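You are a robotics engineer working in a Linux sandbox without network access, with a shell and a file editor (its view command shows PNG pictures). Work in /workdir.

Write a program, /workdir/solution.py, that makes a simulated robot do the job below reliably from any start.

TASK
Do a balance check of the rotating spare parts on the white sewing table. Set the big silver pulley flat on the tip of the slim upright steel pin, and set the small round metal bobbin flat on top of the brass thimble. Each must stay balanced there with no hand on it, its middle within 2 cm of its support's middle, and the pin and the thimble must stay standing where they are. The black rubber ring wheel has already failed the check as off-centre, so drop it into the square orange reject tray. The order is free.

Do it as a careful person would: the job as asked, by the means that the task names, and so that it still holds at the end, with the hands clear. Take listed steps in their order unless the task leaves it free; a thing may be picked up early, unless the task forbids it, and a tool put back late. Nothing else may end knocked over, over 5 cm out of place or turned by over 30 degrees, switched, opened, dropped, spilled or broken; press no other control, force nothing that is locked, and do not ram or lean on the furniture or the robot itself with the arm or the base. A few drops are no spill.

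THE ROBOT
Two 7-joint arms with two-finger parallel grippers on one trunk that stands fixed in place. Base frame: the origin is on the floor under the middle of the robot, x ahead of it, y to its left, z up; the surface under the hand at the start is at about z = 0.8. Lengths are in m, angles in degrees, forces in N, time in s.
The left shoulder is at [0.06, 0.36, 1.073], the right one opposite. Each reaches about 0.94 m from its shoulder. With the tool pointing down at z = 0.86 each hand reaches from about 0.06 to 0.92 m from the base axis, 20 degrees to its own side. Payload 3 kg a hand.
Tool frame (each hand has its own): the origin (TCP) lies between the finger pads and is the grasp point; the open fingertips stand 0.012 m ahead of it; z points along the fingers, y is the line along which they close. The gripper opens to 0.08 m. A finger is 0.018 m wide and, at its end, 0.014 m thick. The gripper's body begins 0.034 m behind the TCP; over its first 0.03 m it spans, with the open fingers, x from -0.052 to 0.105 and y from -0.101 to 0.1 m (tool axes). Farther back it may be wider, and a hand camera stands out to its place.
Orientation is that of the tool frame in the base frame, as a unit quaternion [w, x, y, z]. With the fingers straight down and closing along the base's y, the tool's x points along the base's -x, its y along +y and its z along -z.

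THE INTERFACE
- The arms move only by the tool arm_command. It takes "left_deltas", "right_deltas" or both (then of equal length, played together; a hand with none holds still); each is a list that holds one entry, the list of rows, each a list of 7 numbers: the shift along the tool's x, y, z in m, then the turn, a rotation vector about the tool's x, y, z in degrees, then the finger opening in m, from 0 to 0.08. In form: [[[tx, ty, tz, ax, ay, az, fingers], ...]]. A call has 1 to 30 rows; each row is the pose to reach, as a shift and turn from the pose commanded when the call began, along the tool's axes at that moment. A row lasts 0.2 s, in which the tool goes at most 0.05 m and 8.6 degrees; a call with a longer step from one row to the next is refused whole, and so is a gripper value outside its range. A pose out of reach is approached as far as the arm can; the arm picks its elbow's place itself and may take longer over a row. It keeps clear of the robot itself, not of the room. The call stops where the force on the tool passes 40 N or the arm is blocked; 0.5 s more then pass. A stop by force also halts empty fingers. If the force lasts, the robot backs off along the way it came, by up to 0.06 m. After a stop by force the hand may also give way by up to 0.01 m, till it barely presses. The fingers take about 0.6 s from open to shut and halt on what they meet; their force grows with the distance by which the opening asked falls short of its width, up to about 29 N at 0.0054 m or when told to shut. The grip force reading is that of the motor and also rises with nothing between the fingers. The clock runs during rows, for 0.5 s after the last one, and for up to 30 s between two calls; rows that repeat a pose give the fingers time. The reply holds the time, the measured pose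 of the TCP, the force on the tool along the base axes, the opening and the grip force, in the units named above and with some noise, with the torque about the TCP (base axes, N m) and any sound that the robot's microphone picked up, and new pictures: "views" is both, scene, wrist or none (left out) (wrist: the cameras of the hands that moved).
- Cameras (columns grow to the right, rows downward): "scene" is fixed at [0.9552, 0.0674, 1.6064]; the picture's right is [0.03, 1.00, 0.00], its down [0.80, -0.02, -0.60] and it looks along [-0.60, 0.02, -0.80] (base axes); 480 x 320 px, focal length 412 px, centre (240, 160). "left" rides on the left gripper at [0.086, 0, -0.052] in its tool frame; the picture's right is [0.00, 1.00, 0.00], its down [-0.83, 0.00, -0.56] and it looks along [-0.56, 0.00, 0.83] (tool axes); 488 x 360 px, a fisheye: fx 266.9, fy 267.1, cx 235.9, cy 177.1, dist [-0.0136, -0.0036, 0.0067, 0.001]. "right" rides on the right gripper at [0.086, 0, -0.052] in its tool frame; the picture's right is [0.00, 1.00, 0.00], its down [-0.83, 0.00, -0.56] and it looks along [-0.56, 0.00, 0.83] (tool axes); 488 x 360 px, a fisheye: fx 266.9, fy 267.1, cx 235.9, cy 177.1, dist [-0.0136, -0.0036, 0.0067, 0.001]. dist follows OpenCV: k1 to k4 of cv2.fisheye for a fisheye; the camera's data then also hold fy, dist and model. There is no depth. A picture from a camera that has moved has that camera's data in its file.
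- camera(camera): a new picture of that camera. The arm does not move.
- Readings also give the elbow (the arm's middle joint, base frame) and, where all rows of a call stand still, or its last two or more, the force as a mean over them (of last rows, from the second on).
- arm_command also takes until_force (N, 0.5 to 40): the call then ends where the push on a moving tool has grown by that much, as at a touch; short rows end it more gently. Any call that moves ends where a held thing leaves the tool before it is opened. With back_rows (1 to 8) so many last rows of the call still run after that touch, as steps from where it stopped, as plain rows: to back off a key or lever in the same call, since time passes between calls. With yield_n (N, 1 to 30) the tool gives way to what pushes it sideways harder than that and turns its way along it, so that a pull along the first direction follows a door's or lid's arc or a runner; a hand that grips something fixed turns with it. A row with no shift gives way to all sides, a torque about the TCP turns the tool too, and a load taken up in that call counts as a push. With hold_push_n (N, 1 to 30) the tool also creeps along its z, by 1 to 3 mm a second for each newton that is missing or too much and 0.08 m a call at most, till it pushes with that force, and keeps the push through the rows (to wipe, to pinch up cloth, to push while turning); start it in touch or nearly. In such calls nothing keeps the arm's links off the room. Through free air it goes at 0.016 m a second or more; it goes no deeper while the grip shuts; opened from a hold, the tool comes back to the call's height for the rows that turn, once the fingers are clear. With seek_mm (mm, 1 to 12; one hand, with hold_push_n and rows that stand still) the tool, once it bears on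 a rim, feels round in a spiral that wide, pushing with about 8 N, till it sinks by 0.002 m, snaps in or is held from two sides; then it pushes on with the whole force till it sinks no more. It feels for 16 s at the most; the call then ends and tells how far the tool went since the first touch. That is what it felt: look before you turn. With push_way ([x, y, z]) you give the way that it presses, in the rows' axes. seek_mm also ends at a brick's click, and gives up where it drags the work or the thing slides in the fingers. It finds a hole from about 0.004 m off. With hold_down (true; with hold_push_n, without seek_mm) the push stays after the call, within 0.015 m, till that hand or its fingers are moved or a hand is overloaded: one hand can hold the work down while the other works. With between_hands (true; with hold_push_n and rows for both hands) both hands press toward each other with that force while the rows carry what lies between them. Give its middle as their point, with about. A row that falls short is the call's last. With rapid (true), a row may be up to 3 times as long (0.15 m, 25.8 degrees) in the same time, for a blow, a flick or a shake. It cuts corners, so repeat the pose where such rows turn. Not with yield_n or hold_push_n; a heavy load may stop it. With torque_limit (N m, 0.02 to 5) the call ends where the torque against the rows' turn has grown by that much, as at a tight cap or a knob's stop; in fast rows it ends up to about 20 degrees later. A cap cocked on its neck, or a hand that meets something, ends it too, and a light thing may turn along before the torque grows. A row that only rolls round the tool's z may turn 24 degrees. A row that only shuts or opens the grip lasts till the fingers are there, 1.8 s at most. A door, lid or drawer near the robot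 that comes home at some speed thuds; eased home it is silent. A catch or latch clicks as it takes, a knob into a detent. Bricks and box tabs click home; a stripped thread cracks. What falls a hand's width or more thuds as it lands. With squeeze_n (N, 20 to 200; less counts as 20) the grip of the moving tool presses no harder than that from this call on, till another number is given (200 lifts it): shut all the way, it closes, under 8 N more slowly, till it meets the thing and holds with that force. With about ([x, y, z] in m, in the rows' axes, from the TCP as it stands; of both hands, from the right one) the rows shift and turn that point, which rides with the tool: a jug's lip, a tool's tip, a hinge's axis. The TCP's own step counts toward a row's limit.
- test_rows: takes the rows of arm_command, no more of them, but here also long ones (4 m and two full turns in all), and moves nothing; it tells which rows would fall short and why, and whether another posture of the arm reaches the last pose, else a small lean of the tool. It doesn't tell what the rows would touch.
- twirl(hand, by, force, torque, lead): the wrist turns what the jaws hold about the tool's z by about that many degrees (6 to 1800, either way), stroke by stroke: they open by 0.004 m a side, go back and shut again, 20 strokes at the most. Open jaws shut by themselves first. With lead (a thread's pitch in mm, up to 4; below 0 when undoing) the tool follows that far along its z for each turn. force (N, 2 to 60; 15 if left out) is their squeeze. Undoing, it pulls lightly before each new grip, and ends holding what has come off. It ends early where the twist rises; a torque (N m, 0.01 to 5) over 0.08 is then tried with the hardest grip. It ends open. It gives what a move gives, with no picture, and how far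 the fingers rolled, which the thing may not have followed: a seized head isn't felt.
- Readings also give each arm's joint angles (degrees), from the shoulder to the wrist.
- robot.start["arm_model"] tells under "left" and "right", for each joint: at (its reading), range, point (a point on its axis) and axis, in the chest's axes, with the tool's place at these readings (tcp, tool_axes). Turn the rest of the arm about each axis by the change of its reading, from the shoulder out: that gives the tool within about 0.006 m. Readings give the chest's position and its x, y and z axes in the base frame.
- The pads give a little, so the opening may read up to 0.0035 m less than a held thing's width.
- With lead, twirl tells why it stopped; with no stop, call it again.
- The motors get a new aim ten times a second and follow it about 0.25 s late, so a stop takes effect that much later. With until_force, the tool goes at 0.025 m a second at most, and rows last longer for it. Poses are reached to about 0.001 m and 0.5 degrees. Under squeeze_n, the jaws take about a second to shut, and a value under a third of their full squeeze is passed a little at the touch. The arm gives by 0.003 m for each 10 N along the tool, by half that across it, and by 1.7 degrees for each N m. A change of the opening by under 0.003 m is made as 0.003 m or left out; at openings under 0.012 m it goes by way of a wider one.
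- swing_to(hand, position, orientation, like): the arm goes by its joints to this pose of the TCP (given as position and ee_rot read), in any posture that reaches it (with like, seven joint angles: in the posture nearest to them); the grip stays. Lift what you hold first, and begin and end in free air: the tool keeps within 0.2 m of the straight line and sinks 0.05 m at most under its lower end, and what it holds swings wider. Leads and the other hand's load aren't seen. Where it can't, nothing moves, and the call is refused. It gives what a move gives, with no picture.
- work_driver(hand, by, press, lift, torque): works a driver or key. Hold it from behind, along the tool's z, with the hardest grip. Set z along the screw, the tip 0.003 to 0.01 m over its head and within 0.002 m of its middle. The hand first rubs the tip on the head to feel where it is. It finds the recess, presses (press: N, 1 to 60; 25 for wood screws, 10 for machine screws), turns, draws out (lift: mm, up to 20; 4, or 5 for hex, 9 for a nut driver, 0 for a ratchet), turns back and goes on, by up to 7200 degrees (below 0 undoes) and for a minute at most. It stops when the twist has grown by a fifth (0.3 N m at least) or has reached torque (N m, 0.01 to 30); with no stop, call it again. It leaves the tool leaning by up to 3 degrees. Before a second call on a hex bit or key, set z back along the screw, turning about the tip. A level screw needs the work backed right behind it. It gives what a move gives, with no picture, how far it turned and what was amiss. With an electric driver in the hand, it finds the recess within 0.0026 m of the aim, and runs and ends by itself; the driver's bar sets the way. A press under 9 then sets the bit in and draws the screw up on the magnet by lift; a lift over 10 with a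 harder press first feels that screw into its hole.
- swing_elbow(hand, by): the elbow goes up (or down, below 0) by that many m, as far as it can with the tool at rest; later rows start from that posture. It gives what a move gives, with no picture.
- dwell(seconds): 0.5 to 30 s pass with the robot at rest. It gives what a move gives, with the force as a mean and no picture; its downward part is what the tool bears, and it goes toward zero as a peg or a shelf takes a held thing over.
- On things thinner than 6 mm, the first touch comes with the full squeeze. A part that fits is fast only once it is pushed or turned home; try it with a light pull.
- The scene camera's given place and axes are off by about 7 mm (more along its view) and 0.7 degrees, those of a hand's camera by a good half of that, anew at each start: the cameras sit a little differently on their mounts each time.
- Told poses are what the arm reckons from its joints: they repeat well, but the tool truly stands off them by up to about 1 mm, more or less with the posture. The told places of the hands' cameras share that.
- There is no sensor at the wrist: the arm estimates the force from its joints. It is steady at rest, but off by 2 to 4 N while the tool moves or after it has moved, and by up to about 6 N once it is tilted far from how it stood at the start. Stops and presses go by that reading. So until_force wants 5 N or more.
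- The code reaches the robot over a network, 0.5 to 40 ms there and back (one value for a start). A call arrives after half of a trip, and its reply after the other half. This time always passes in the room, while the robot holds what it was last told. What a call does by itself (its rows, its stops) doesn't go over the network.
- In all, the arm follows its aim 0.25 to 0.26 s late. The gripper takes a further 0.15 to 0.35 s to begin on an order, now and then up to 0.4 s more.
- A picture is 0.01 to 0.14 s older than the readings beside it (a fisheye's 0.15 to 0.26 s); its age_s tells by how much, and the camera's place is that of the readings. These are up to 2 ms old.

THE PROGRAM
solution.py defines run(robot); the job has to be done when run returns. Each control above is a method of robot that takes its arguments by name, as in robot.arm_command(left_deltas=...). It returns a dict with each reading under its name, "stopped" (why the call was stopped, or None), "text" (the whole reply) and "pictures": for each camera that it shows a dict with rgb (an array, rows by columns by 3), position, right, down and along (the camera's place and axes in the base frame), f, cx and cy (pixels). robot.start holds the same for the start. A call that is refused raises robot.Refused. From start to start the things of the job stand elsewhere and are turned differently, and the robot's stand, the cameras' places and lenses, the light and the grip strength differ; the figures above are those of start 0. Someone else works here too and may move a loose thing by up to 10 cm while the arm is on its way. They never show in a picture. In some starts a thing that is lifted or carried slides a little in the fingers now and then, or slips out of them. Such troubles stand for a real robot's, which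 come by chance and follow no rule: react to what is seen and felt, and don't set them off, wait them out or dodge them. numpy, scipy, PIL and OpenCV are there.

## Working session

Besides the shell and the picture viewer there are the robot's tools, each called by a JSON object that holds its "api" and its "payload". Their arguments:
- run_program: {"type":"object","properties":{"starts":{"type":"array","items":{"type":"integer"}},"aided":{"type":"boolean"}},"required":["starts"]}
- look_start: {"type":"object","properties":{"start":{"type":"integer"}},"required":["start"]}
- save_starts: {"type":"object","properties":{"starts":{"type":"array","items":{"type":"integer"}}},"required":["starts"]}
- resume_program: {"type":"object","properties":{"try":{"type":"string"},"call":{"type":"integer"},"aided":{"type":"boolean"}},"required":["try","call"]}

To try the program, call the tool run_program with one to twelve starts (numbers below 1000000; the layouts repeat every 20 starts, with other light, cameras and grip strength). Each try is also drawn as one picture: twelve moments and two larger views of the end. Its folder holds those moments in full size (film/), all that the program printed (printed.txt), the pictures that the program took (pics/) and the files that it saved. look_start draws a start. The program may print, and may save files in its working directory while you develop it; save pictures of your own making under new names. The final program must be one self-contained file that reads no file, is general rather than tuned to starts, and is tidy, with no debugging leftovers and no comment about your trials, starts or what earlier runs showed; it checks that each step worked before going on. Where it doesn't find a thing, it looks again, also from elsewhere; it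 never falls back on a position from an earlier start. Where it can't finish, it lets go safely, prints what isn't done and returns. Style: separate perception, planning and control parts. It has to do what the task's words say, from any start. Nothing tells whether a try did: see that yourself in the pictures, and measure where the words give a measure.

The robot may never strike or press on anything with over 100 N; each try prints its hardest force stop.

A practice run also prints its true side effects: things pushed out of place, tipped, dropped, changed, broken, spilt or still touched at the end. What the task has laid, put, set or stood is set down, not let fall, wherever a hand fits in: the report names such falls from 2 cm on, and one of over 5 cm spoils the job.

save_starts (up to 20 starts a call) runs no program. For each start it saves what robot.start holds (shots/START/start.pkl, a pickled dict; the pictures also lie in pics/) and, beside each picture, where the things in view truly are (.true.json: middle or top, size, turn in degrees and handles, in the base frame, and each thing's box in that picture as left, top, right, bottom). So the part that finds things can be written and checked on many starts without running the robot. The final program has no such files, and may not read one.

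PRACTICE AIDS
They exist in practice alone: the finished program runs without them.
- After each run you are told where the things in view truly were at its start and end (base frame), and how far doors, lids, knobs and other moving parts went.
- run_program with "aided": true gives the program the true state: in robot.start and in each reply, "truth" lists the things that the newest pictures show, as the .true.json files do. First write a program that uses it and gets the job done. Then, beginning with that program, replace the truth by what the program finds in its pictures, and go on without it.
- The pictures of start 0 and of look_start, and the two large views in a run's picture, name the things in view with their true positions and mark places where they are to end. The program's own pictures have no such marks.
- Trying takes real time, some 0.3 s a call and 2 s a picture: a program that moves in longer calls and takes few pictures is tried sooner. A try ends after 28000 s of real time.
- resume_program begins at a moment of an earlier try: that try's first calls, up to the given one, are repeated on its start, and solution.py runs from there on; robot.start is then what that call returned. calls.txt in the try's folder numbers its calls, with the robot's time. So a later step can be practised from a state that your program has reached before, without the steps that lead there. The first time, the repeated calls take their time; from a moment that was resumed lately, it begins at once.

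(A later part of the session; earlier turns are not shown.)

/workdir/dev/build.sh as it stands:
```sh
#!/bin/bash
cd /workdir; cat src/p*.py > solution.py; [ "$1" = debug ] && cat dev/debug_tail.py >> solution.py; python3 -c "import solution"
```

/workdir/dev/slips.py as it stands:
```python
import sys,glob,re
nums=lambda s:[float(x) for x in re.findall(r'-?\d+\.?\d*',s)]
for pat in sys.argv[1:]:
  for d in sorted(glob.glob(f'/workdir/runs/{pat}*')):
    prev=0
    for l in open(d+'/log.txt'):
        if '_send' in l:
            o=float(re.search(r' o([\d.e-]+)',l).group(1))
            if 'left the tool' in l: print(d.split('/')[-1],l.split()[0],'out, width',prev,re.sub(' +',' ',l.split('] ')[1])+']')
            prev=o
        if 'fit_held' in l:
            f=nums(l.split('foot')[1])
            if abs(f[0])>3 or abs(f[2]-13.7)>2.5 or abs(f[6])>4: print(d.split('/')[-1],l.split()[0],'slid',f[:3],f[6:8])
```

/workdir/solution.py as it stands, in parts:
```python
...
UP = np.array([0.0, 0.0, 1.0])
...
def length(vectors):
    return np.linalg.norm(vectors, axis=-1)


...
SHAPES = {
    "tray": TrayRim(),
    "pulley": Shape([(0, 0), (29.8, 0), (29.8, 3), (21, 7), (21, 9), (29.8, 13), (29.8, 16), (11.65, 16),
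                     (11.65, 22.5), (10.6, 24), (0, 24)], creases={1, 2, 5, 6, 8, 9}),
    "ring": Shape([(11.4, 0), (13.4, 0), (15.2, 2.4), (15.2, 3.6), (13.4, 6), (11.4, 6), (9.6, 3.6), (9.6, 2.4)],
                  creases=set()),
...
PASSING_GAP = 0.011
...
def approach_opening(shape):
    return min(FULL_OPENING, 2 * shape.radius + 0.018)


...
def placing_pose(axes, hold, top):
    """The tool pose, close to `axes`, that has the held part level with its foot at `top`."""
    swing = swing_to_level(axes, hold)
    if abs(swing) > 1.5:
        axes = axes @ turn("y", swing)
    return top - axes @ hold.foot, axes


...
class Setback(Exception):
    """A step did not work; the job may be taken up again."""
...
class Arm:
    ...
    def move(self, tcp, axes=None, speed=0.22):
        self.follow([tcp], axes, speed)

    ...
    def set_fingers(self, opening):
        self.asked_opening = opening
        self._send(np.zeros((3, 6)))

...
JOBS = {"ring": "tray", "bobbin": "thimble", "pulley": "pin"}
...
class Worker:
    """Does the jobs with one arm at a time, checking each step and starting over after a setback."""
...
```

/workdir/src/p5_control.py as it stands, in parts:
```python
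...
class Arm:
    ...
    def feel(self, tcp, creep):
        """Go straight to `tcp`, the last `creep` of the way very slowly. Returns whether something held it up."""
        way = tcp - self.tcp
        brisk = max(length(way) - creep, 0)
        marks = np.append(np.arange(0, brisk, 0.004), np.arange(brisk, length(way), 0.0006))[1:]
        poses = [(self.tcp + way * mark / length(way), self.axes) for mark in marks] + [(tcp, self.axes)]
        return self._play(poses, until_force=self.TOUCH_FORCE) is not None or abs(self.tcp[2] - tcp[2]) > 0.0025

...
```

{"api": "run_program", "payload": {"starts": [100,102,107,109,115,1003,1005,1012,1013,1016,1018,1019]}}

```text
start 100: the program ran to its end; ended at 188 s after 98 calls; force stops 0; side effects: none; picture: runs/011_start100/film.png
truly, at the start (base frame, m): new small pulley middle [0.466, 0.282, 0.812], turned -153.0 degrees; press die middle [0.63, 0.119, 0.817], turned -2.0 degrees; full bobbin middle [0.515, -0.059, 0.804], turned 86.0 degrees; new thimble middle [0.489, 0.08, 0.81], turned -72.0 degrees; new winder tyre middle [0.405, 0.154, 0.803], turned -27.0 degrees; counting cup middle [0.637, -0.111, 0.817], turned -94.0 degrees; corner lockstitch machine table drawer middle [0.56, -0.119, 0.71], slid to 0.0 (shut 0.0, open 0.172)
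truly, at the end (base frame, m): new small pulley middle [0.63, 0.12, 0.846], turned -165.0 degrees; press die middle [0.63, 0.119, 0.817], turned -2.0 degrees; full bobbin middle [0.49, 0.08, 0.825], turned 98.0 degrees; new thimble middle [0.489, 0.08, 0.811], turned -72.0 degrees; new winder tyre middle [0.638, -0.111, 0.807], turned -59.0 degrees; counting cup middle [0.637, -0.111, 0.817], turned -94.0 degrees
truly, parts that move: corner lockstitch machine table drawer slides from 0 (shut) to 172 (open) mm: 0 at the start, 0 to 0 on the way, 0 at the end; corner lockstitch machine slide plate slides from 0 (shut) to 45 (open) mm: 0 at the start, 0 to 0 on the way, 0 at the end; corner lockstitch machine foot lifter turns from 0 (shut) to 70 (open) degrees: 70 at the start, 70 to 70 on the way, 70 at the end; corner lockstitch machine tension knob turns from 0 (shut) to 180 (open) degrees: 90 at the start, 90 to 90 on the way, 90 at the end; corner lockstitch machine presser foot slides from 0 (shut) to 12 (open) mm: 12 at the start, 12 to 12 on the way, 12 at the end; corner lockstitch machine needle bar slides from 0 (shut) to 24 (open) mm: 0 at the start, 0 to 0 on the way, 0 at the end; corner lockstitch machine feed dog slides from -6 (shut) to 6 (open) mm: 0 at the start, 0 to 0 on the way, 0 at the end

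start 102: the program ran to its end; ended at 199 s after 109 calls; force stops 0; side effects: none; picture: runs/011_start102/film.png
truly, at the start (base frame, m): new small pulley middle [0.422, 0.076, 0.812], turned -33.0 degrees; press die middle [0.635, -0.134, 0.817], turned -28.0 degrees; full bobbin middle [0.3, -0.16, 0.804], turned 12.0 degrees; new thimble middle [0.756, -0.132, 0.81], turned 52.0 degrees; new winder tyre middle [0.418, -0.092, 0.803], turned -166.0 degrees; counting cup middle [0.668, 0.022, 0.817], turned 165.0 degrees; spoon middle [0.77, 0.07, 0.804], turned -90.0 degrees; corner lockstitch machine foot lifter middle [0.929, 0.025, 0.913], turned to 70.0 degrees (shut 0.0, open 70.0); corner lockstitch machine slide plate middle [0.88, -0.035, 0.817], slid to 0.0 (shut 0.0, open 0.045); corner lockstitch machine tension knob middle [0.956, -0.088, 0.95], turned to 90.0 degrees (shut 0.0, open 180.0); corner lockstitch machine presser foot middle [0.95, -0.02, 0.857], slid to 0.012 (shut 0.0, open 0.012)
truly, at the end (base frame, m): new small pulley middle [0.636, -0.134, 0.846], turned -62.0 degrees; press die middle [0.635, -0.134, 0.817], turned -28.0 degrees; full bobbin middle [0.756, -0.132, 0.825], turned 21.0 degrees; new thimble middle [0.757, -0.131, 0.811], turned 52.0 degrees; new winder tyre middle [0.667, 0.022, 0.807], turned -143.0 degrees; counting cup middle [0.668, 0.022, 0.817], turned 165.0 degrees
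truly, parts that move: corner lockstitch machine foot lifter turns from 0 (shut) to 70 (open) degrees: 70 at the start, 70 to 70 on the way, 70 at the end; corner lockstitch machine slide plate slides from 0 (shut) to 45 (open) mm: 0 at the start, 0 to 0 on the way, 0 at the end; corner lockstitch machine tension knob turns from 0 (shut) to 180 (open) degrees: 90 at the start, 90 to 90 on the way, 90 at the end; corner lockstitch machine presser foot slides from 0 (shut) to 12 (open) mm: 12 at the start, 12 to 12 on the way, 12 at the end; corner lockstitch machine table drawer slides from 0 (shut) to 172 (open) mm: 0 at the start, 0 to 0 on the way, 0 at the end; corner lockstitch machine needle bar slides from 0 (shut) to 24 (open) mm: 0 at the start, 0 to 0 on the way, 0 at the end; corner lockstitch machine feed dog slides from -6 (shut) to 6 (open) mm: 0 at the start, 0 to 0 on the way, 0 at the end

start 107: the program ran to its end; ended at 184 s after 100 calls; force stops 0; side effects: none; picture: runs/011_start107/film.png
truly, at the start (base frame, m): new small pulley middle [0.427, 0.033, 0.812], turned -6.0 degrees; press die middle [0.407, 0.225, 0.817], turned -73.0 degrees; full bobbin middle [0.48, -0.234, 0.804], turned 179.0 degrees; new thimble middle [0.419, -0.028, 0.81], turned 161.0 degrees; new winder tyre middle [0.305, -0.013, 0.803], turned 88.0 degrees; counting cup middle [0.591, -0.218, 0.817], turned -83.0 degrees; spoon middle [0.77, 0.024, 0.804], turned -90.0 degrees; corner lockstitch machine table drawer middle [0.51, -0.169, 0.71], slid to 0.0 (shut 0.0, open 0.172); corner lockstitch machine foot lifter middle [0.929, -0.025, 0.913], turned to 70.0 degrees (shut 0.0, open 70.0)
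truly, at the end (base frame, m): new small pulley middle [0.408, 0.225, 0.846], turned 14.0 degrees; full bobbin middle [0.419, -0.029, 0.825], turned -146.0 degrees; new thimble middle [0.419, -0.028, 0.811], turned 161.0 degrees; new winder tyre middle [0.59, -0.218, 0.807], turned 48.0 degrees; counting cup middle [0.591, -0.218, 0.817], turned -83.0 degrees
truly, parts that move: corner lockstitch machine table drawer slides from 0 (shut) to 172 (open) mm: 0 at the start, 0 to 0 on the way, 0 at the end; corner lockstitch machine foot lifter turns from 0 (shut) to 70 (open) degrees: 70 at the start, 70 to 70 on the way, 70 at the end; corner lockstitch machine slide plate slides from 0 (shut) to 45 (open) mm: 0 at the start, 0 to 0 on the way, 0 at the end; corner lockstitch machine tension knob turns from 0 (shut) to 180 (open) degrees: 90 at the start, 90 to 90 on the way, 90 at the end; corner lockstitch machine presser foot slides from 0 (shut) to 12 (open) mm: 12 at the start, 12 to 12 on the way, 12 at the end; corner lockstitch machine needle bar slides from 0 (shut) to 24 (open) mm: 0 at the start, 0 to 0 on the way, 0 at the end

start 109: the program ran to its end; ended at 163 s after 89 calls; force stops 0; side effects: none; picture: runs/011_start109/film.png
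truly, at the start (base frame, m): new small pulley middle [0.463, 0.249, 0.812], turned 52.0 degrees; press die middle [0.603, 0.232, 0.817], turned 41.0 degrees; full bobbin middle [0.369, 0.071, 0.804], turned -24.0 degrees; new thimble middle [0.393, 0.026, 0.81], turned 152.0 degrees; new winder tyre middle [0.343, 0.189, 0.803], turned -11.0 degrees; counting cup middle [0.503, -0.046, 0.817], turned -6.0 degrees; corner lockstitch machine table drawer middle [0.51, -0.069, 0.71], slid to 0.0 (shut 0.0, open 0.172); spoon middle [0.77, 0.212, 0.804], turned -90.0 degrees
truly, at the end (base frame, m): new small pulley middle [0.603, 0.232, 0.846], turned 54.0 degrees; full bobbin middle [0.393, 0.026, 0.825], turned -39.0 degrees; new thimble middle [0.393, 0.026, 0.811], turned 152.0 degrees; new winder tyre middle [0.504, -0.049, 0.807], turned -38.0 degrees; counting cup middle [0.503, -0.046, 0.817], turned -6.0 degrees
truly, parts that move: corner lockstitch machine table drawer slides from 0 (shut) to 172 (open) mm: 0 at the start, 0 to 0 on the way, 0 at the end; corner lockstitch machine tension knob turns from 0 (shut) to 180 (open) degrees: 90 at the start, 90 to 90 on the way, 90 at the end; corner lockstitch machine slide plate slides from 0 (shut) to 45 (open) mm: 0 at the start, 0 to 0 on the way, 0 at the end; corner lockstitch machine foot lifter turns from 0 (shut) to 70 (open) degrees: 70 at the start, 70 to 70 on the way, 70 at the end; corner lockstitch machine presser foot slides from 0 (shut) to 12 (open) mm: 12 at the start, 12 to 12 on the way, 12 at the end; corner lockstitch machine needle bar slides from 0 (shut) to 24 (open) mm: 0 at the start, 0 to 0 on the way, 0 at the end

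start 115: the program ran to its end; ended at 267 s after 130 calls; force stops 0; side effects: none; picture: runs/011_start115/film.png
truly, at the start (base frame, m): new small pulley middle [0.376, 0.226, 0.812], turned -4.0 degrees; press die middle [0.746, 0.149, 0.817], turned 176.0 degrees; full bobbin middle [0.464, -0.094, 0.804], turned 83.0 degrees; new thimble middle [0.779, -0.054, 0.81], turned 78.0 degrees; new winder tyre middle [0.445, 0.028, 0.803], turned -101.0 degrees; counting cup middle [0.828, 0.022, 0.817], turned 156.0 degrees; corner lockstitch machine table drawer middle [0.56, -0.169, 0.71], slid to 0.0 (shut 0.0, open 0.172); spoon middle [0.82, 0.197, 0.804], turned -90.0 degrees
truly, at the end (base frame, m): new small pulley middle [0.746, 0.15, 0.846], turned -39.0 degrees; press die middle [0.746, 0.149, 0.817], turned 176.0 degrees; full bobbin middle [0.779, -0.055, 0.825], turned -10.0 degrees; new thimble middle [0.779, -0.054, 0.811], turned 78.0 degrees; new winder tyre middle [0.832, 0.021, 0.807], turned -90.0 degrees; counting cup middle [0.828, 0.022, 0.817], turned 156.0 degrees
truly, parts that move: corner lockstitch machine table drawer slides from 0 (shut) to 172 (open) mm: 0 at the start, 0 to 0 on the way, 0 at the end; corner lockstitch machine slide plate slides from 0 (shut) to 45 (open) mm: 0 at the start, 0 to 0 on the way, 0 at the end; corner lockstitch machine foot lifter turns from 0 (shut) to 70 (open) degrees: 70 at the start, 70 to 70 on the way, 70 at the end; corner lockstitch machine tension knob turns from 0 (shut) to 180 (open) degrees: 90 at the start, 90 to 90 on the way, 90 at the end; corner lockstitch machine presser foot slides from 0 (shut) to 12 (open) mm: 12 at the start, 12 to 12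 on the way, 12 at the end; corner lockstitch machine needle bar slides from 0 (shut) to 24 (open) mm: 0 at the start, 0 to 0 on the way, 0 at the end; corner lockstitch machine feed dog slides from -6 (shut) to 6 (open) mm: 0 at the start, 0 to 0 on the way, 0 at the end
pulley: the pulley is not where it was; trying again
pulley: stopped in row 6 (left hand): the held thing left the tool; trying again

start 1003: the program ran to its end; ended at 237 s after 123 calls; force stops 0; side effects: none; picture: runs/011_start1003/film.png
truly, at the start (base frame, m): new small pulley middle [0.37, 0.303, 0.812], turned -103.0 degrees; press die middle [0.562, 0.108, 0.817], turned 97.0 degrees; full bobbin middle [0.297, 0.151, 0.804], turned -12.0 degrees; new thimble middle [0.283, -0.024, 0.81], turned -167.0 degrees; new winder tyre middle [0.358, -0.123, 0.803], turned -99.0 degrees; counting cup middle [0.436, 0.031, 0.817], turned -14.0 degrees; spoon middle [0.72, 0.217, 0.804], turned -90.0 degrees; corner lockstitch machine table drawer middle [0.46, -0.069, 0.71], slid to 0.0 (shut 0.0, open 0.172); corner lockstitch machine tension knob middle [0.906, -0.038, 0.95], turned to 90.0 degrees (shut 0.0, open 180.0)
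truly, at the end (base frame, m): new small pulley middle [0.562, 0.107, 0.846], turned -130.0 degrees; press die middle [0.562, 0.108, 0.817], turned 97.0 degrees; new thimble middle [0.283, -0.024, 0.811], turned -167.0 degrees; new winder tyre middle [0.436, 0.031, 0.807], turned -82.0 degrees; counting cup middle [0.436, 0.031, 0.817], turned -14.0 degrees
truly, parts that move: corner lockstitch machine table drawer slides from 0 (shut) to 172 (open) mm: 0 at the start, 0 to 0 on the way, 0 at the end; corner lockstitch machine tension knob turns from 0 (shut) to 180 (open) degrees: 90 at the start, 90 to 90 on the way, 90 at the end; corner lockstitch machine slide plate slides from 0 (shut) to 45 (open) mm: 0 at the start, 0 to 0 on the way, 0 at the end; corner lockstitch machine presser foot slides from 0 (shut) to 12 (open) mm: 12 at the start, 12 to 12 on the way, 12 at the end; corner lockstitch machine foot lifter turns from 0 (shut) to 70 (open) degrees: 70 at the start, 70 to 70 on the way, 70 at the end; corner lockstitch machine needle bar slides from 0 (shut) to 24 (open) mm: 0 at the start, 0 to 0 on the way, 0 at the end; corner lockstitch machine feed dog slides from -6 (shut) to 6 (open) mm: 0 at the start, 0 to 0 on the way, 0 at the end
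pulley: stopped in row 11 (right hand): the held thing left the tool; trying again
pulley: stopped in row 14 (left hand): the held thing left the tool; trying again

start 1005: the program ran to its end; ended at 227 s after 119 calls; force stops 0; side effects: none; picture: runs/011_start1005/film.png
truly, at the start (base frame, m): new small pulley middle [0.315, 0.24, 0.812], turned -125.0 degrees; press die middle [0.483, 0.239, 0.817], turned -137.0 degrees; full bobbin middle [0.272, -0.05, 0.804], turned 15.0 degrees; new thimble middle [0.541, -0.204, 0.81], turned -54.0 degrees; new winder tyre middle [0.396, -0.013, 0.803], turned 120.0 degrees; counting cup middle [0.485, -0.077, 0.817], turned -98.0 degrees; spoon middle [0.646, 0.066, 0.804], turned -90.0 degrees; corner lockstitch machine table drawer middle [0.46, -0.169, 0.71], slid to 0.0 (shut 0.0, open 0.172); corner lockstitch machine tension knob middle [0.906, -0.138, 0.95], turned to 90.0 degrees (shut 0.0, open 180.0); corner lockstitch machine foot lifter middle [0.879, -0.025, 0.913], turned to 70.0 degrees (shut 0.0, open 70.0); corner lockstitch machine slide plate middle [0.83, -0.085, 0.817], slid to 0.0 (shut 0.0, open 0.045)
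truly, at the end (base frame, m): new small pulley middle [0.484, 0.239, 0.846], turned 172.0 degrees; full bobbin middle [0.541, -0.204, 0.825], turned -12.0 degrees; new thimble middle [0.541, -0.204, 0.811], turned -54.0 degrees; new winder tyre middle [0.485, -0.079, 0.807], turned 118.0 degrees; counting cup middle [0.485, -0.077, 0.817], turned -98.0 degrees
truly, parts that move: corner lockstitch machine table drawer slides from 0 (shut) to 172 (open) mm: 0 at the start, 0 to 0 on the way, 0 at the end; corner lockstitch machine tension knob turns from 0 (shut) to 180 (open) degrees: 90 at the start, 90 to 90 on the way, 90 at the end; corner lockstitch machine foot lifter turns from 0 (shut) to 70 (open) degrees: 70 at the start, 70 to 70 on the way, 70 at the end; corner lockstitch machine slide plate slides from 0 (shut) to 45 (open) mm: 0 at the start, 0 to 0 on the way, 0 at the end; corner lockstitch machine presser foot slides from 0 (shut) to 12 (open) mm: 12 at the start, 12 to 12 on the way, 12 at the end; corner lockstitch machine needle bar slides from 0 (shut) to 24 (open) mm: 0 at the start, 0 to 0 on the way, 0 at the end; corner lockstitch machine feed dog slides from -6 (shut) to 6 (open) mm: 0 at the start, 0 to 0 on the way, 0 at the end
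bobbin: stopped in row 6 (right hand): the held thing left the tool; trying again

start 1012: the program ran to its end; ended at 208 s after 107 calls; force stops 0; side effects: none; picture: runs/011_start1012/film.png
truly, at the start (base frame, m): new small pulley middle [0.362, 0.226, 0.812], turned -158.0 degrees; press die middle [0.44, 0.208, 0.817], turned 85.0 degrees; full bobbin middle [0.373, -0.005, 0.804], turned -103.0 degrees; new thimble middle [0.534, -0.155, 0.81], turned -85.0 degrees; new winder tyre middle [0.463, 0.041, 0.803], turned -22.0 degrees; counting cup middle [0.813, 0.05, 0.817], turned -99.0 degrees; corner lockstitch machine table drawer middle [0.56, -0.119, 0.71], slid to 0.0 (shut 0.0, open 0.172); spoon middle [0.82, 0.21, 0.804], turned -90.0 degrees
truly, at the end (base frame, m): new small pulley middle [0.44, 0.208, 0.846], turned -119.0 degrees; full bobbin middle [0.533, -0.155, 0.825], turned -129.0 degrees; new thimble middle [0.534, -0.155, 0.811], turned -85.0 degrees; new winder tyre middle [0.815, 0.051, 0.807], turned -4.0 degrees; counting cup middle [0.813, 0.05, 0.817], turned -99.0 degrees
truly, parts that move: corner lockstitch machine table drawer slides from 0 (shut) to 172 (open) mm: 0 at the start, 0 to 0 on the way, 0 at the end; corner lockstitch machine slide plate slides from 0 (shut) to 45 (open) mm: 0 at the start, 0 to 0 on the way, 0 at the end; corner lockstitch machine foot lifter turns from 0 (shut) to 70 (open) degrees: 70 at the start, 70 to 70 on the way, 70 at the end; corner lockstitch machine tension knob turns from 0 (shut) to 180 (open) degrees: 90 at the start, 90 to 90 on the way, 90 at the end; corner lockstitch machine presser foot slides from 0 (shut) to 12 (open) mm: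 12 at the start, 12 to 12 on the way, 12 at the end; corner lockstitch machine needle bar slides from 0 (shut) to 24 (open) mm: 0 at the start, 0 to 0 on the way, 0 at the end
pulley: the pulley is not where it was; trying again

start 1013: the program ran to its end; ended at 221 s after 115 calls; force stops 0; side effects: none; picture: runs/011_start1013/film.png
truly, at the start (base frame, m): new small pulley middle [0.406, 0.328, 0.812], turned 128.0 degrees; press die middle [0.758, 0.356, 0.817], turned -170.0 degrees; full bobbin middle [0.534, 0.27, 0.804], turned 179.0 degrees; new thimble middle [0.541, -0.031, 0.81], turned 157.0 degrees; new winder tyre middle [0.392, 0.136, 0.803], turned 67.0 degrees; counting cup middle [0.808, 0.059, 0.817], turned -140.0 degrees; corner lockstitch machine tension knob middle [1.006, -0.038, 0.95], turned to 90.0 degrees (shut 0.0, open 180.0); spoon middle [0.82, 0.323, 0.804], turned -90.0 degrees; corner lockstitch machine foot lifter middle [0.979, 0.075, 0.913], turned to 70.0 degrees (shut 0.0, open 70.0); corner lockstitch machine slide plate middle [0.93, 0.015, 0.817], slid to 0.0 (shut 0.0, open 0.045); corner lockstitch machine table drawer middle [0.56, -0.069, 0.71], slid to 0.0 (shut 0.0, open 0.172); corner lockstitch machine presser foot middle [1.0, 0.03, 0.857], slid to 0.012 (shut 0.0, open 0.012)
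truly, at the end (base frame, m): new small pulley middle [0.758, 0.356, 0.846], turned 32.0 degrees; full bobbin middle [0.541, -0.031, 0.825], turned 151.0 degrees; new thimble middle [0.541, -0.031, 0.811], turned 157.0 degrees; new winder tyre middle [0.808, 0.057, 0.807], turned 84.0 degrees; counting cup middle [0.808, 0.059, 0.817], turned -140.0 degrees
truly, parts that move: corner lockstitch machine tension knob turns from 0 (shut) to 180 (open) degrees: 90 at the start, 90 to 90 on the way, 90 at the end; corner lockstitch machine foot lifter turns from 0 (shut) to 70 (open) degrees: 70 at the start, 70 to 70 on the way, 70 at the end; corner lockstitch machine slide plate slides from 0 (shut) to 45 (open) mm: 0 at the start, 0 to 0 on the way, 0 at the end; corner lockstitch machine table drawer slides from 0 (shut) to 172 (open) mm: 0 at the start, 0 to 0 on the way, 0 at the end; corner lockstitch machine presser foot slides from 0 (shut) to 12 (open) mm: 12 at the start, 12 to 12 on the way, 12 at the end; corner lockstitch machine needle bar slides from 0 (shut) to 24 (open) mm: 0 at the start, 0 to 0 on the way, 0 at the end; corner lockstitch machine feed dog slides from -6 (shut) to 6 (open) mm: 0 at the start, 0 to 0 on the way, 0 at the end
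pulley: stopped in row 5 (left hand): the held thing left the tool; trying again

start 1016: the program ran to its end; ended at 241 s after 128 calls; force stops 0; side effects: none; picture: runs/011_start1016/film.png
truly, at the start (base frame, m): new small pulley middle [0.345, 0.271, 0.812], turned 54.0 degrees; press die middle [0.366, 0.203, 0.817], turned -29.0 degrees; full bobbin middle [0.499, 0.023, 0.804], turned 44.0 degrees; new thimble middle [0.726, -0.192, 0.81], turned 47.0 degrees; new winder tyre middle [0.306, -0.031, 0.803], turned 84.0 degrees; counting cup middle [0.401, -0.132, 0.817], turned 64.0 degrees; spoon middle [0.77, 0.07, 0.804], turned -90.0 degrees; corner lockstitch machine foot lifter middle [0.929, 0.025, 0.913], turned to 70.0 degrees (shut 0.0, open 70.0)
truly, at the end (base frame, m): new small pulley middle [0.366, 0.203, 0.846], turned 50.0 degrees; press die middle [0.366, 0.203, 0.817], turned -29.0 degrees; full bobbin middle [0.726, -0.192, 0.825], turned 128.0 degrees; new thimble middle [0.726, -0.192, 0.811], turned 47.0 degrees; new winder tyre middle [0.402, -0.133, 0.807], turned 64.0 degrees; counting cup middle [0.401, -0.132, 0.817], turned 64.0 degrees
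truly, parts that move: corner lockstitch machine foot lifter turns from 0 (shut) to 70 (open) degrees: 70 at the start, 70 to 70 on the way, 70 at the end; corner lockstitch machine slide plate slides from 0 (shut) to 45 (open) mm: 0 at the start, 0 to 0 on the way, 0 at the end; corner lockstitch machine presser foot slides from 0 (shut) to 12 (open) mm: 12 at the start, 12 to 12 on the way, 12 at the end; corner lockstitch machine table drawer slides from 0 (shut) to 172 (open) mm: 0 at the start, 0 to 0 on the way, 0 at the end; corner lockstitch machine needle bar slides from 0 (shut) to 24 (open) mm: 0 at the start, 0 to 0 on the way, 0 at the end; corner lockstitch machine feed dog slides from -6 (shut) to 6 (open) mm: 0 at the start, 0 to 0 on the way, 0 at the end
bobbin: the bobbin is not where it was; trying again
bobbin: stopped in row 10 (right hand): the held thing left the tool; trying again

start 1018: the program ran to its end; ended at 211 s after 113 calls; force stops 0; side effects: none; picture: runs/011_start1018/film.png
truly, at the start (base frame, m): new small pulley middle [0.344, 0.311, 0.812], turned 130.0 degrees; press die middle [0.425, 0.213, 0.817], turned -27.0 degrees; full bobbin middle [0.331, 0.05, 0.804], turned -123.0 degrees; new thimble middle [0.417, -0.072, 0.81], turned -164.0 degrees; new winder tyre middle [0.297, -0.116, 0.803], turned 106.0 degrees; counting cup middle [0.569, 0.001, 0.817], turned 75.0 degrees; spoon middle [0.72, 0.209, 0.804], turned -90.0 degrees; corner lockstitch machine tension knob middle [0.906, -0.088, 0.95], turned to 90.0 degrees (shut 0.0, open 180.0)
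truly, at the end (base frame, m): new small pulley middle [0.425, 0.213, 0.846], turned 120.0 degrees; full bobbin middle [0.416, -0.071, 0.825], turned -125.0 degrees; new thimble middle [0.417, -0.072, 0.811], turned -164.0 degrees; new winder tyre middle [0.568, 0.0, 0.807], turned 127.0 degrees; counting cup middle [0.569, 0.001, 0.817], turned 75.0 degrees
truly, parts that move: corner lockstitch machine tension knob turns from 0 (shut) to 180 (open) degrees: 90 at the start, 90 to 90 on the way, 90 at the end; corner lockstitch machine foot lifter turns from 0 (shut) to 70 (open) degrees: 70 at the start, 70 to 70 on the way, 70 at the end; corner lockstitch machine slide plate slides from 0 (shut) to 45 (open) mm: 0 at the start, 0 to 0 on the way, 0 at the end; corner lockstitch machine presser foot slides from 0 (shut) to 12 (open) mm: 12 at the start, 12 to 12 on the way, 12 at the end; corner lockstitch machine table drawer slides from 0 (shut) to 172 (open) mm: 0 at the start, 0 to 0 on the way, 0 at the end; corner lockstitch machine needle bar slides from 0 (shut) to 24 (open) mm: 0 at the start, 0 to 0 on the way, 0 at the end
bobbin: the bobbin is not where it was; trying again

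start 1019: the program ran to its end; ended at 166 s after 89 calls; force stops 0; side effects: none; picture: runs/011_start1019/film.png
truly, at the start (base frame, m): new small pulley middle [0.382, 0.181, 0.812], turned -171.0 degrees; press die middle [0.714, 0.207, 0.817], turned 79.0 degrees; full bobbin middle [0.503, 0.323, 0.804], turned 45.0 degrees; new thimble middle [0.744, 0.291, 0.81], turned 158.0 degrees; new winder tyre middle [0.389, -0.133, 0.803], turned -58.0 degrees; counting cup middle [0.506, 0.053, 0.817], turned 79.0 degrees; corner lockstitch machine tension knob middle [1.006, -0.088, 0.95], turned to 90.0 degrees (shut 0.0, open 180.0); corner lockstitch machine table drawer middle [0.56, -0.119, 0.71], slid to 0.0 (shut 0.0, open 0.172); corner lockstitch machine foot lifter middle [0.979, 0.025, 0.913], turned to 70.0 degrees (shut 0.0, open 70.0); corner lockstitch machine slide plate middle [0.93, -0.035, 0.817], slid to 0.0 (shut 0.0, open 0.045); spoon middle [0.82, 0.263, 0.804], turned -90.0 degrees; corner lockstitch machine presser foot middle [1.0, -0.02, 0.857], slid to 0.012 (shut 0.0, open 0.012)
truly, at the end (base frame, m): new small pulley middle [0.714, 0.206, 0.846], turned 176.0 degrees; press die middle [0.714, 0.207, 0.817], turned 79.0 degrees; full bobbin middle [0.744, 0.292, 0.825], turned 4.0 degrees; new thimble middle [0.745, 0.291, 0.811], turned 158.0 degrees; new winder tyre middle [0.506, 0.051, 0.807], turned -38.0 degrees; counting cup middle [0.506, 0.053, 0.817], turned 79.0 degrees
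truly, parts that move: corner lockstitch machine tension knob turns from 0 (shut) to 180 (open) degrees: 90 at the start, 90 to 90 on the way, 90 at the end; corner lockstitch machine table drawer slides from 0 (shut) to 172 (open) mm: 0 at the start, 0 to 0 on the way, 0 at the end; corner lockstitch machine foot lifter turns from 0 (shut) to 70 (open) degrees: 70 at the start, 70 to 70 on the way, 70 at the end; corner lockstitch machine slide plate slides from 0 (shut) to 45 (open) mm: 0 at the start, 0 to 0 on the way, 0 at the end; corner lockstitch machine presser foot slides from 0 (shut) to 12 (open) mm: 12 at the start, 12 to 12 on the way, 12 at the end; corner lockstitch machine needle bar slides from 0 (shut) to 24 (open) mm: 0 at the start, 0 to 0 on the way, 0 at the end
```

```bash
cd /workdir && cp solution.py dev/v011.py; grep -h "shows_done\|PRINT" runs/011_start1003/log.txt | tail -6 | sed 's/  */ /g'; python3 dev/slips.py 011; python3 dev/stats.py 011 | grep -v "search\|sight.*True" | cut -c1-110; python3 - <<'E'
import cv2,glob
im=cv2.imread('/workdir/runs/011_start1003/film.png'); print(im.shape)
ps=sorted(glob.glob('/workdir/runs/011_start1003/pics/*.png'))[-3:]
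import numpy as np
cv2.imwrite('/workdir/dev/a.png',np.hstack([cv2.imread(p) for p in ps]))
E
```

```text
225.0 shows_done ring True score 0.36 off [-6.4 5.6 0. ]
228.0 shows_done bobbin True score 0.76 off [-0.4 -0.2 0. ]
231.3 shows_done pulley True score 0.76 off [ 0.5 -0.6 0. ]
236.9 PRINT done: ring in the tray
236.9 PRINT done: bobbin on the thimble
236.9 PRINT done: pulley on the pin
011_start1003 129.6 out, width 0.0578 [538.9 216.2 859.3]
011_start1003 174.9 out, width 0.0591 [613.6 82.6 859.3]
011_start1005 78.0 out, width 0.0196 [ 349.8 -105.2 858.9]
011_start1013 137.0 out, width 0.0578 [484.4 316.4 859.4]
011_start1016 104.5 out, width 0.0196 [606.2 -87.8 859.3]
011_start115 175.9 out, width 0.0594 [382.7 144.5 860.3]
-j3 1320 med -9.00 -43.00(011:1012@73.1) -43.00(011:1012@73.8)
-off bobbin 24 med -0.55 -1.40(011:1018@139.9) -1.20(011:1018@202.6)
-off pulley 24 med -0.45 -1.70(011:1005@199.8) -1.60(011:1005@221.9)
fit_held 68 med 0.76 0.55(011:102@157.6) 0.56(011:102@164.6)
fit_resting 44 med 0.75 0.55(011:102@164.6) 0.58(011:102@173.1)
shows_done bobbin True 24 med 0.71 0.49(011:100@171.3) 0.52(011:100@104.3)
shows_done pulley True 24 med 0.77 0.66(011:115@233.4) 0.66(011:115@261.1)
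sight bobbin False 2 med 0.03 0.03(011:1016@67.9) 0.02(011:1018@78.3)
sight pulley False 2 med 0.07 0.12(011:1012@137.1) 0.03(011:115@142.3)
swings 78 med 0.00 0.00(011:1003@138.1) 0.00(011:1003@140.8)
(1000, 1280, 3)
```

View /workdir/dev/a.png

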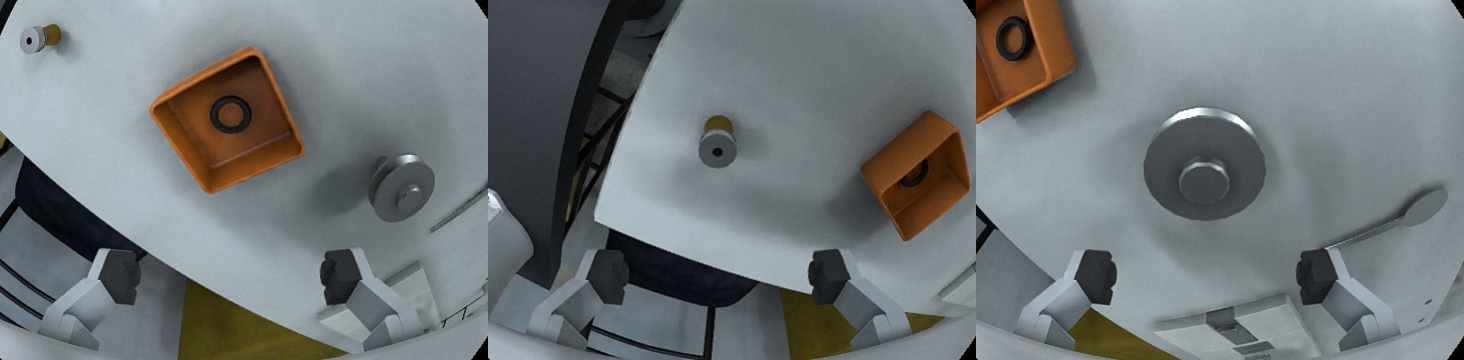

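```bash
cd /workdir && for s in 1005 102; do awk '/sight pin/{b=""} {b=b"\n"$0} END{print b}' runs/011_start$s/log.txt | grep -v "n1 \[\|fit_held" | sed 's/  */ /g; s/ j\[[^]]*\]//; s/ o0[.0-9]*//; s/_send #[0-9]* [a-z]*//; s/until_force/u/; s/stopped in.*/STOP/; s/foot \[[^]]*\]//; s/ res .*//' | cut -c1-90 | sed '/shows_done/,$d' | head -32; done
```

```text
173.9 sight pin True score 0.47 at [482.8 239. 800. ]
176.3  n6 [] [482.3 239.9 859.3] F[0.9, -0.5, 0.0] 
177.6  n4 ['u'] [483. 238.4 850.9] F[-0.4, -0.6, 1.4] 
178.7  n3 [] [483. 238.5 851.1] F[-0.4, -0.5, 1.5] 
179.9  n3 [] [482.4 239.5 850.8] F[-0.4, -1.1, 0.7] 
181.0  n3 [] [483.2 238.4 850.6] F[-1.0, -0.2, 0.4] 
183.9  n15 ['u'] [483.5 238.7 847.7] F[-0.9, -0.4, 1.9] STOP
184.7 fit_resting  world [483.4 238.7 834. ] swing -0.1 score 0.59
186.4  n3 [] [483.5 238.7 847.7] F[-1.2, -0.4, 1.7] 
188.3  n7 [] [483.1 238.7 900.1] F[-0.5, -0.5, -1.5] 
191.3  n12 [] [ 269.5 -67. 1073.6] F[-0.6, 0.6, -1.2] 
194.4  n0 SWING [ 401.9 -471.7 1073.3] F[1.1, 1.5, -0.3] 
197.1  n0 SWING [ 405.8 260.9 1073.3] F[-0.2, 2.8, -0.8] 
199.0  n7 [] [498.5 233.3 902.6] F[-0.6, 0.5, 1.2] 

157.6 sight pin True score 0.51 at [ 635.4 -134.4 800. ]
159.8  n6 [] [ 635.6 -134.2 858.3] F[0.0, -1.0, -1.5] 
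161.1  n4 ['u'] [ 635.5 -135. 850.1] F[-0.1, -1.2, -1.4] 
163.8  n15 ['u'] [ 635.9 -135. 847.4] F[-0.3, -1.1, -1.1] STOP
164.6 fit_resting  world [ 635.9 -134.9 834.1] swing 0.2 score 0.55
166.4  n4 [] [ 635.7 -135.2 851.2] F[-0.3, -1.2, -2.6] 
167.6  n3 ['u'] [ 634.5 -133.9 851.1] F[0.0, -1.4, -3.0] 
168.7  n3 [] [ 635.7 -135.3 850.4] F[0.0, -1.5, -3.2] 
169.8  n3 [] [ 635.8 -134.3 850.1] F[-0.5, -1.7, -3.0] 
172.4  n15 ['u'] [ 635.9 -133.6 847.4] F[0.1, -0.9, -0.2] STOP
173.1 fit_resting  world [ 635.9 -133.4 834. ] swing 0.1 score 0.58
175.0  n4 [] [ 635.8 -133.8 851.5] F[0.3, -1.7, -1.8] 
176.2  n3 ['u'] [ 634.6 -135. 850.6] F[0.2, -0.9, -1.7] 
177.3  n3 [] [ 635.6 -134.8 850.2] F[0.1, -1.0, -1.1] 
180.1  n15 ['u'] [ 636.2 -134.3 847.5] F[-0.2, -1.6, -0.8] STOP
180.8 fit_resting  world [ 636. -134.3 834. ] swing 0.1 score 0.59
182.5  n3 [] [ 636.2 -134.2 847.5] F[0.0, -1.5, -0.6] 
184.4  n7 [] [ 635.8 -134.5 899.5] F[0.8, -1.4, -0.9] 
185.5  n3 [] [ 649.9 -128.2 903.2] F[0.4, -0.9, -1.1] 
```

```bash
cd /workdir && cat > dev/inject.py <<'E'

_run2 = run
def run(robot):
    import random
    rnd = random.Random(int(sum(np.ravel(robot.start['pictures']['left']['rgb'][::20, ::20]).astype(int))))
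    todo = {'bobbin': rnd.uniform(0.004, 0.018), 'pulley': rnd.uniform(0.005, 0.036)}
    JOBS.pop('ring')
    f = Worker.measure_hold
    def g(self, view):
        f(self, view)
        if self.part in todo:
            d = todo.pop(self.part); arm = self.arm; top = self.world.things[JOBS[self.part]].top
            tcp, axes = placing_pose(arm.axes, self.hold, top); way = (arm.tcp - tcp) * [1, 1, 0]
            arm.move(tcp + PASSING_GAP * UP + way / length(way) * d, speed=0.08)
            a = arm.asked_opening; arm.set_fingers(approach_opening(SHAPES[self.part])); arm.asked_opening = 0.08
            raise Setback('TEST drop at %.0f mm' % (d * 1000))
    Worker.measure_hold = g
    _run2(robot)
E
dev/build.sh debug; cat dev/inject.py >> solution.py
```

```text
(no output)
```

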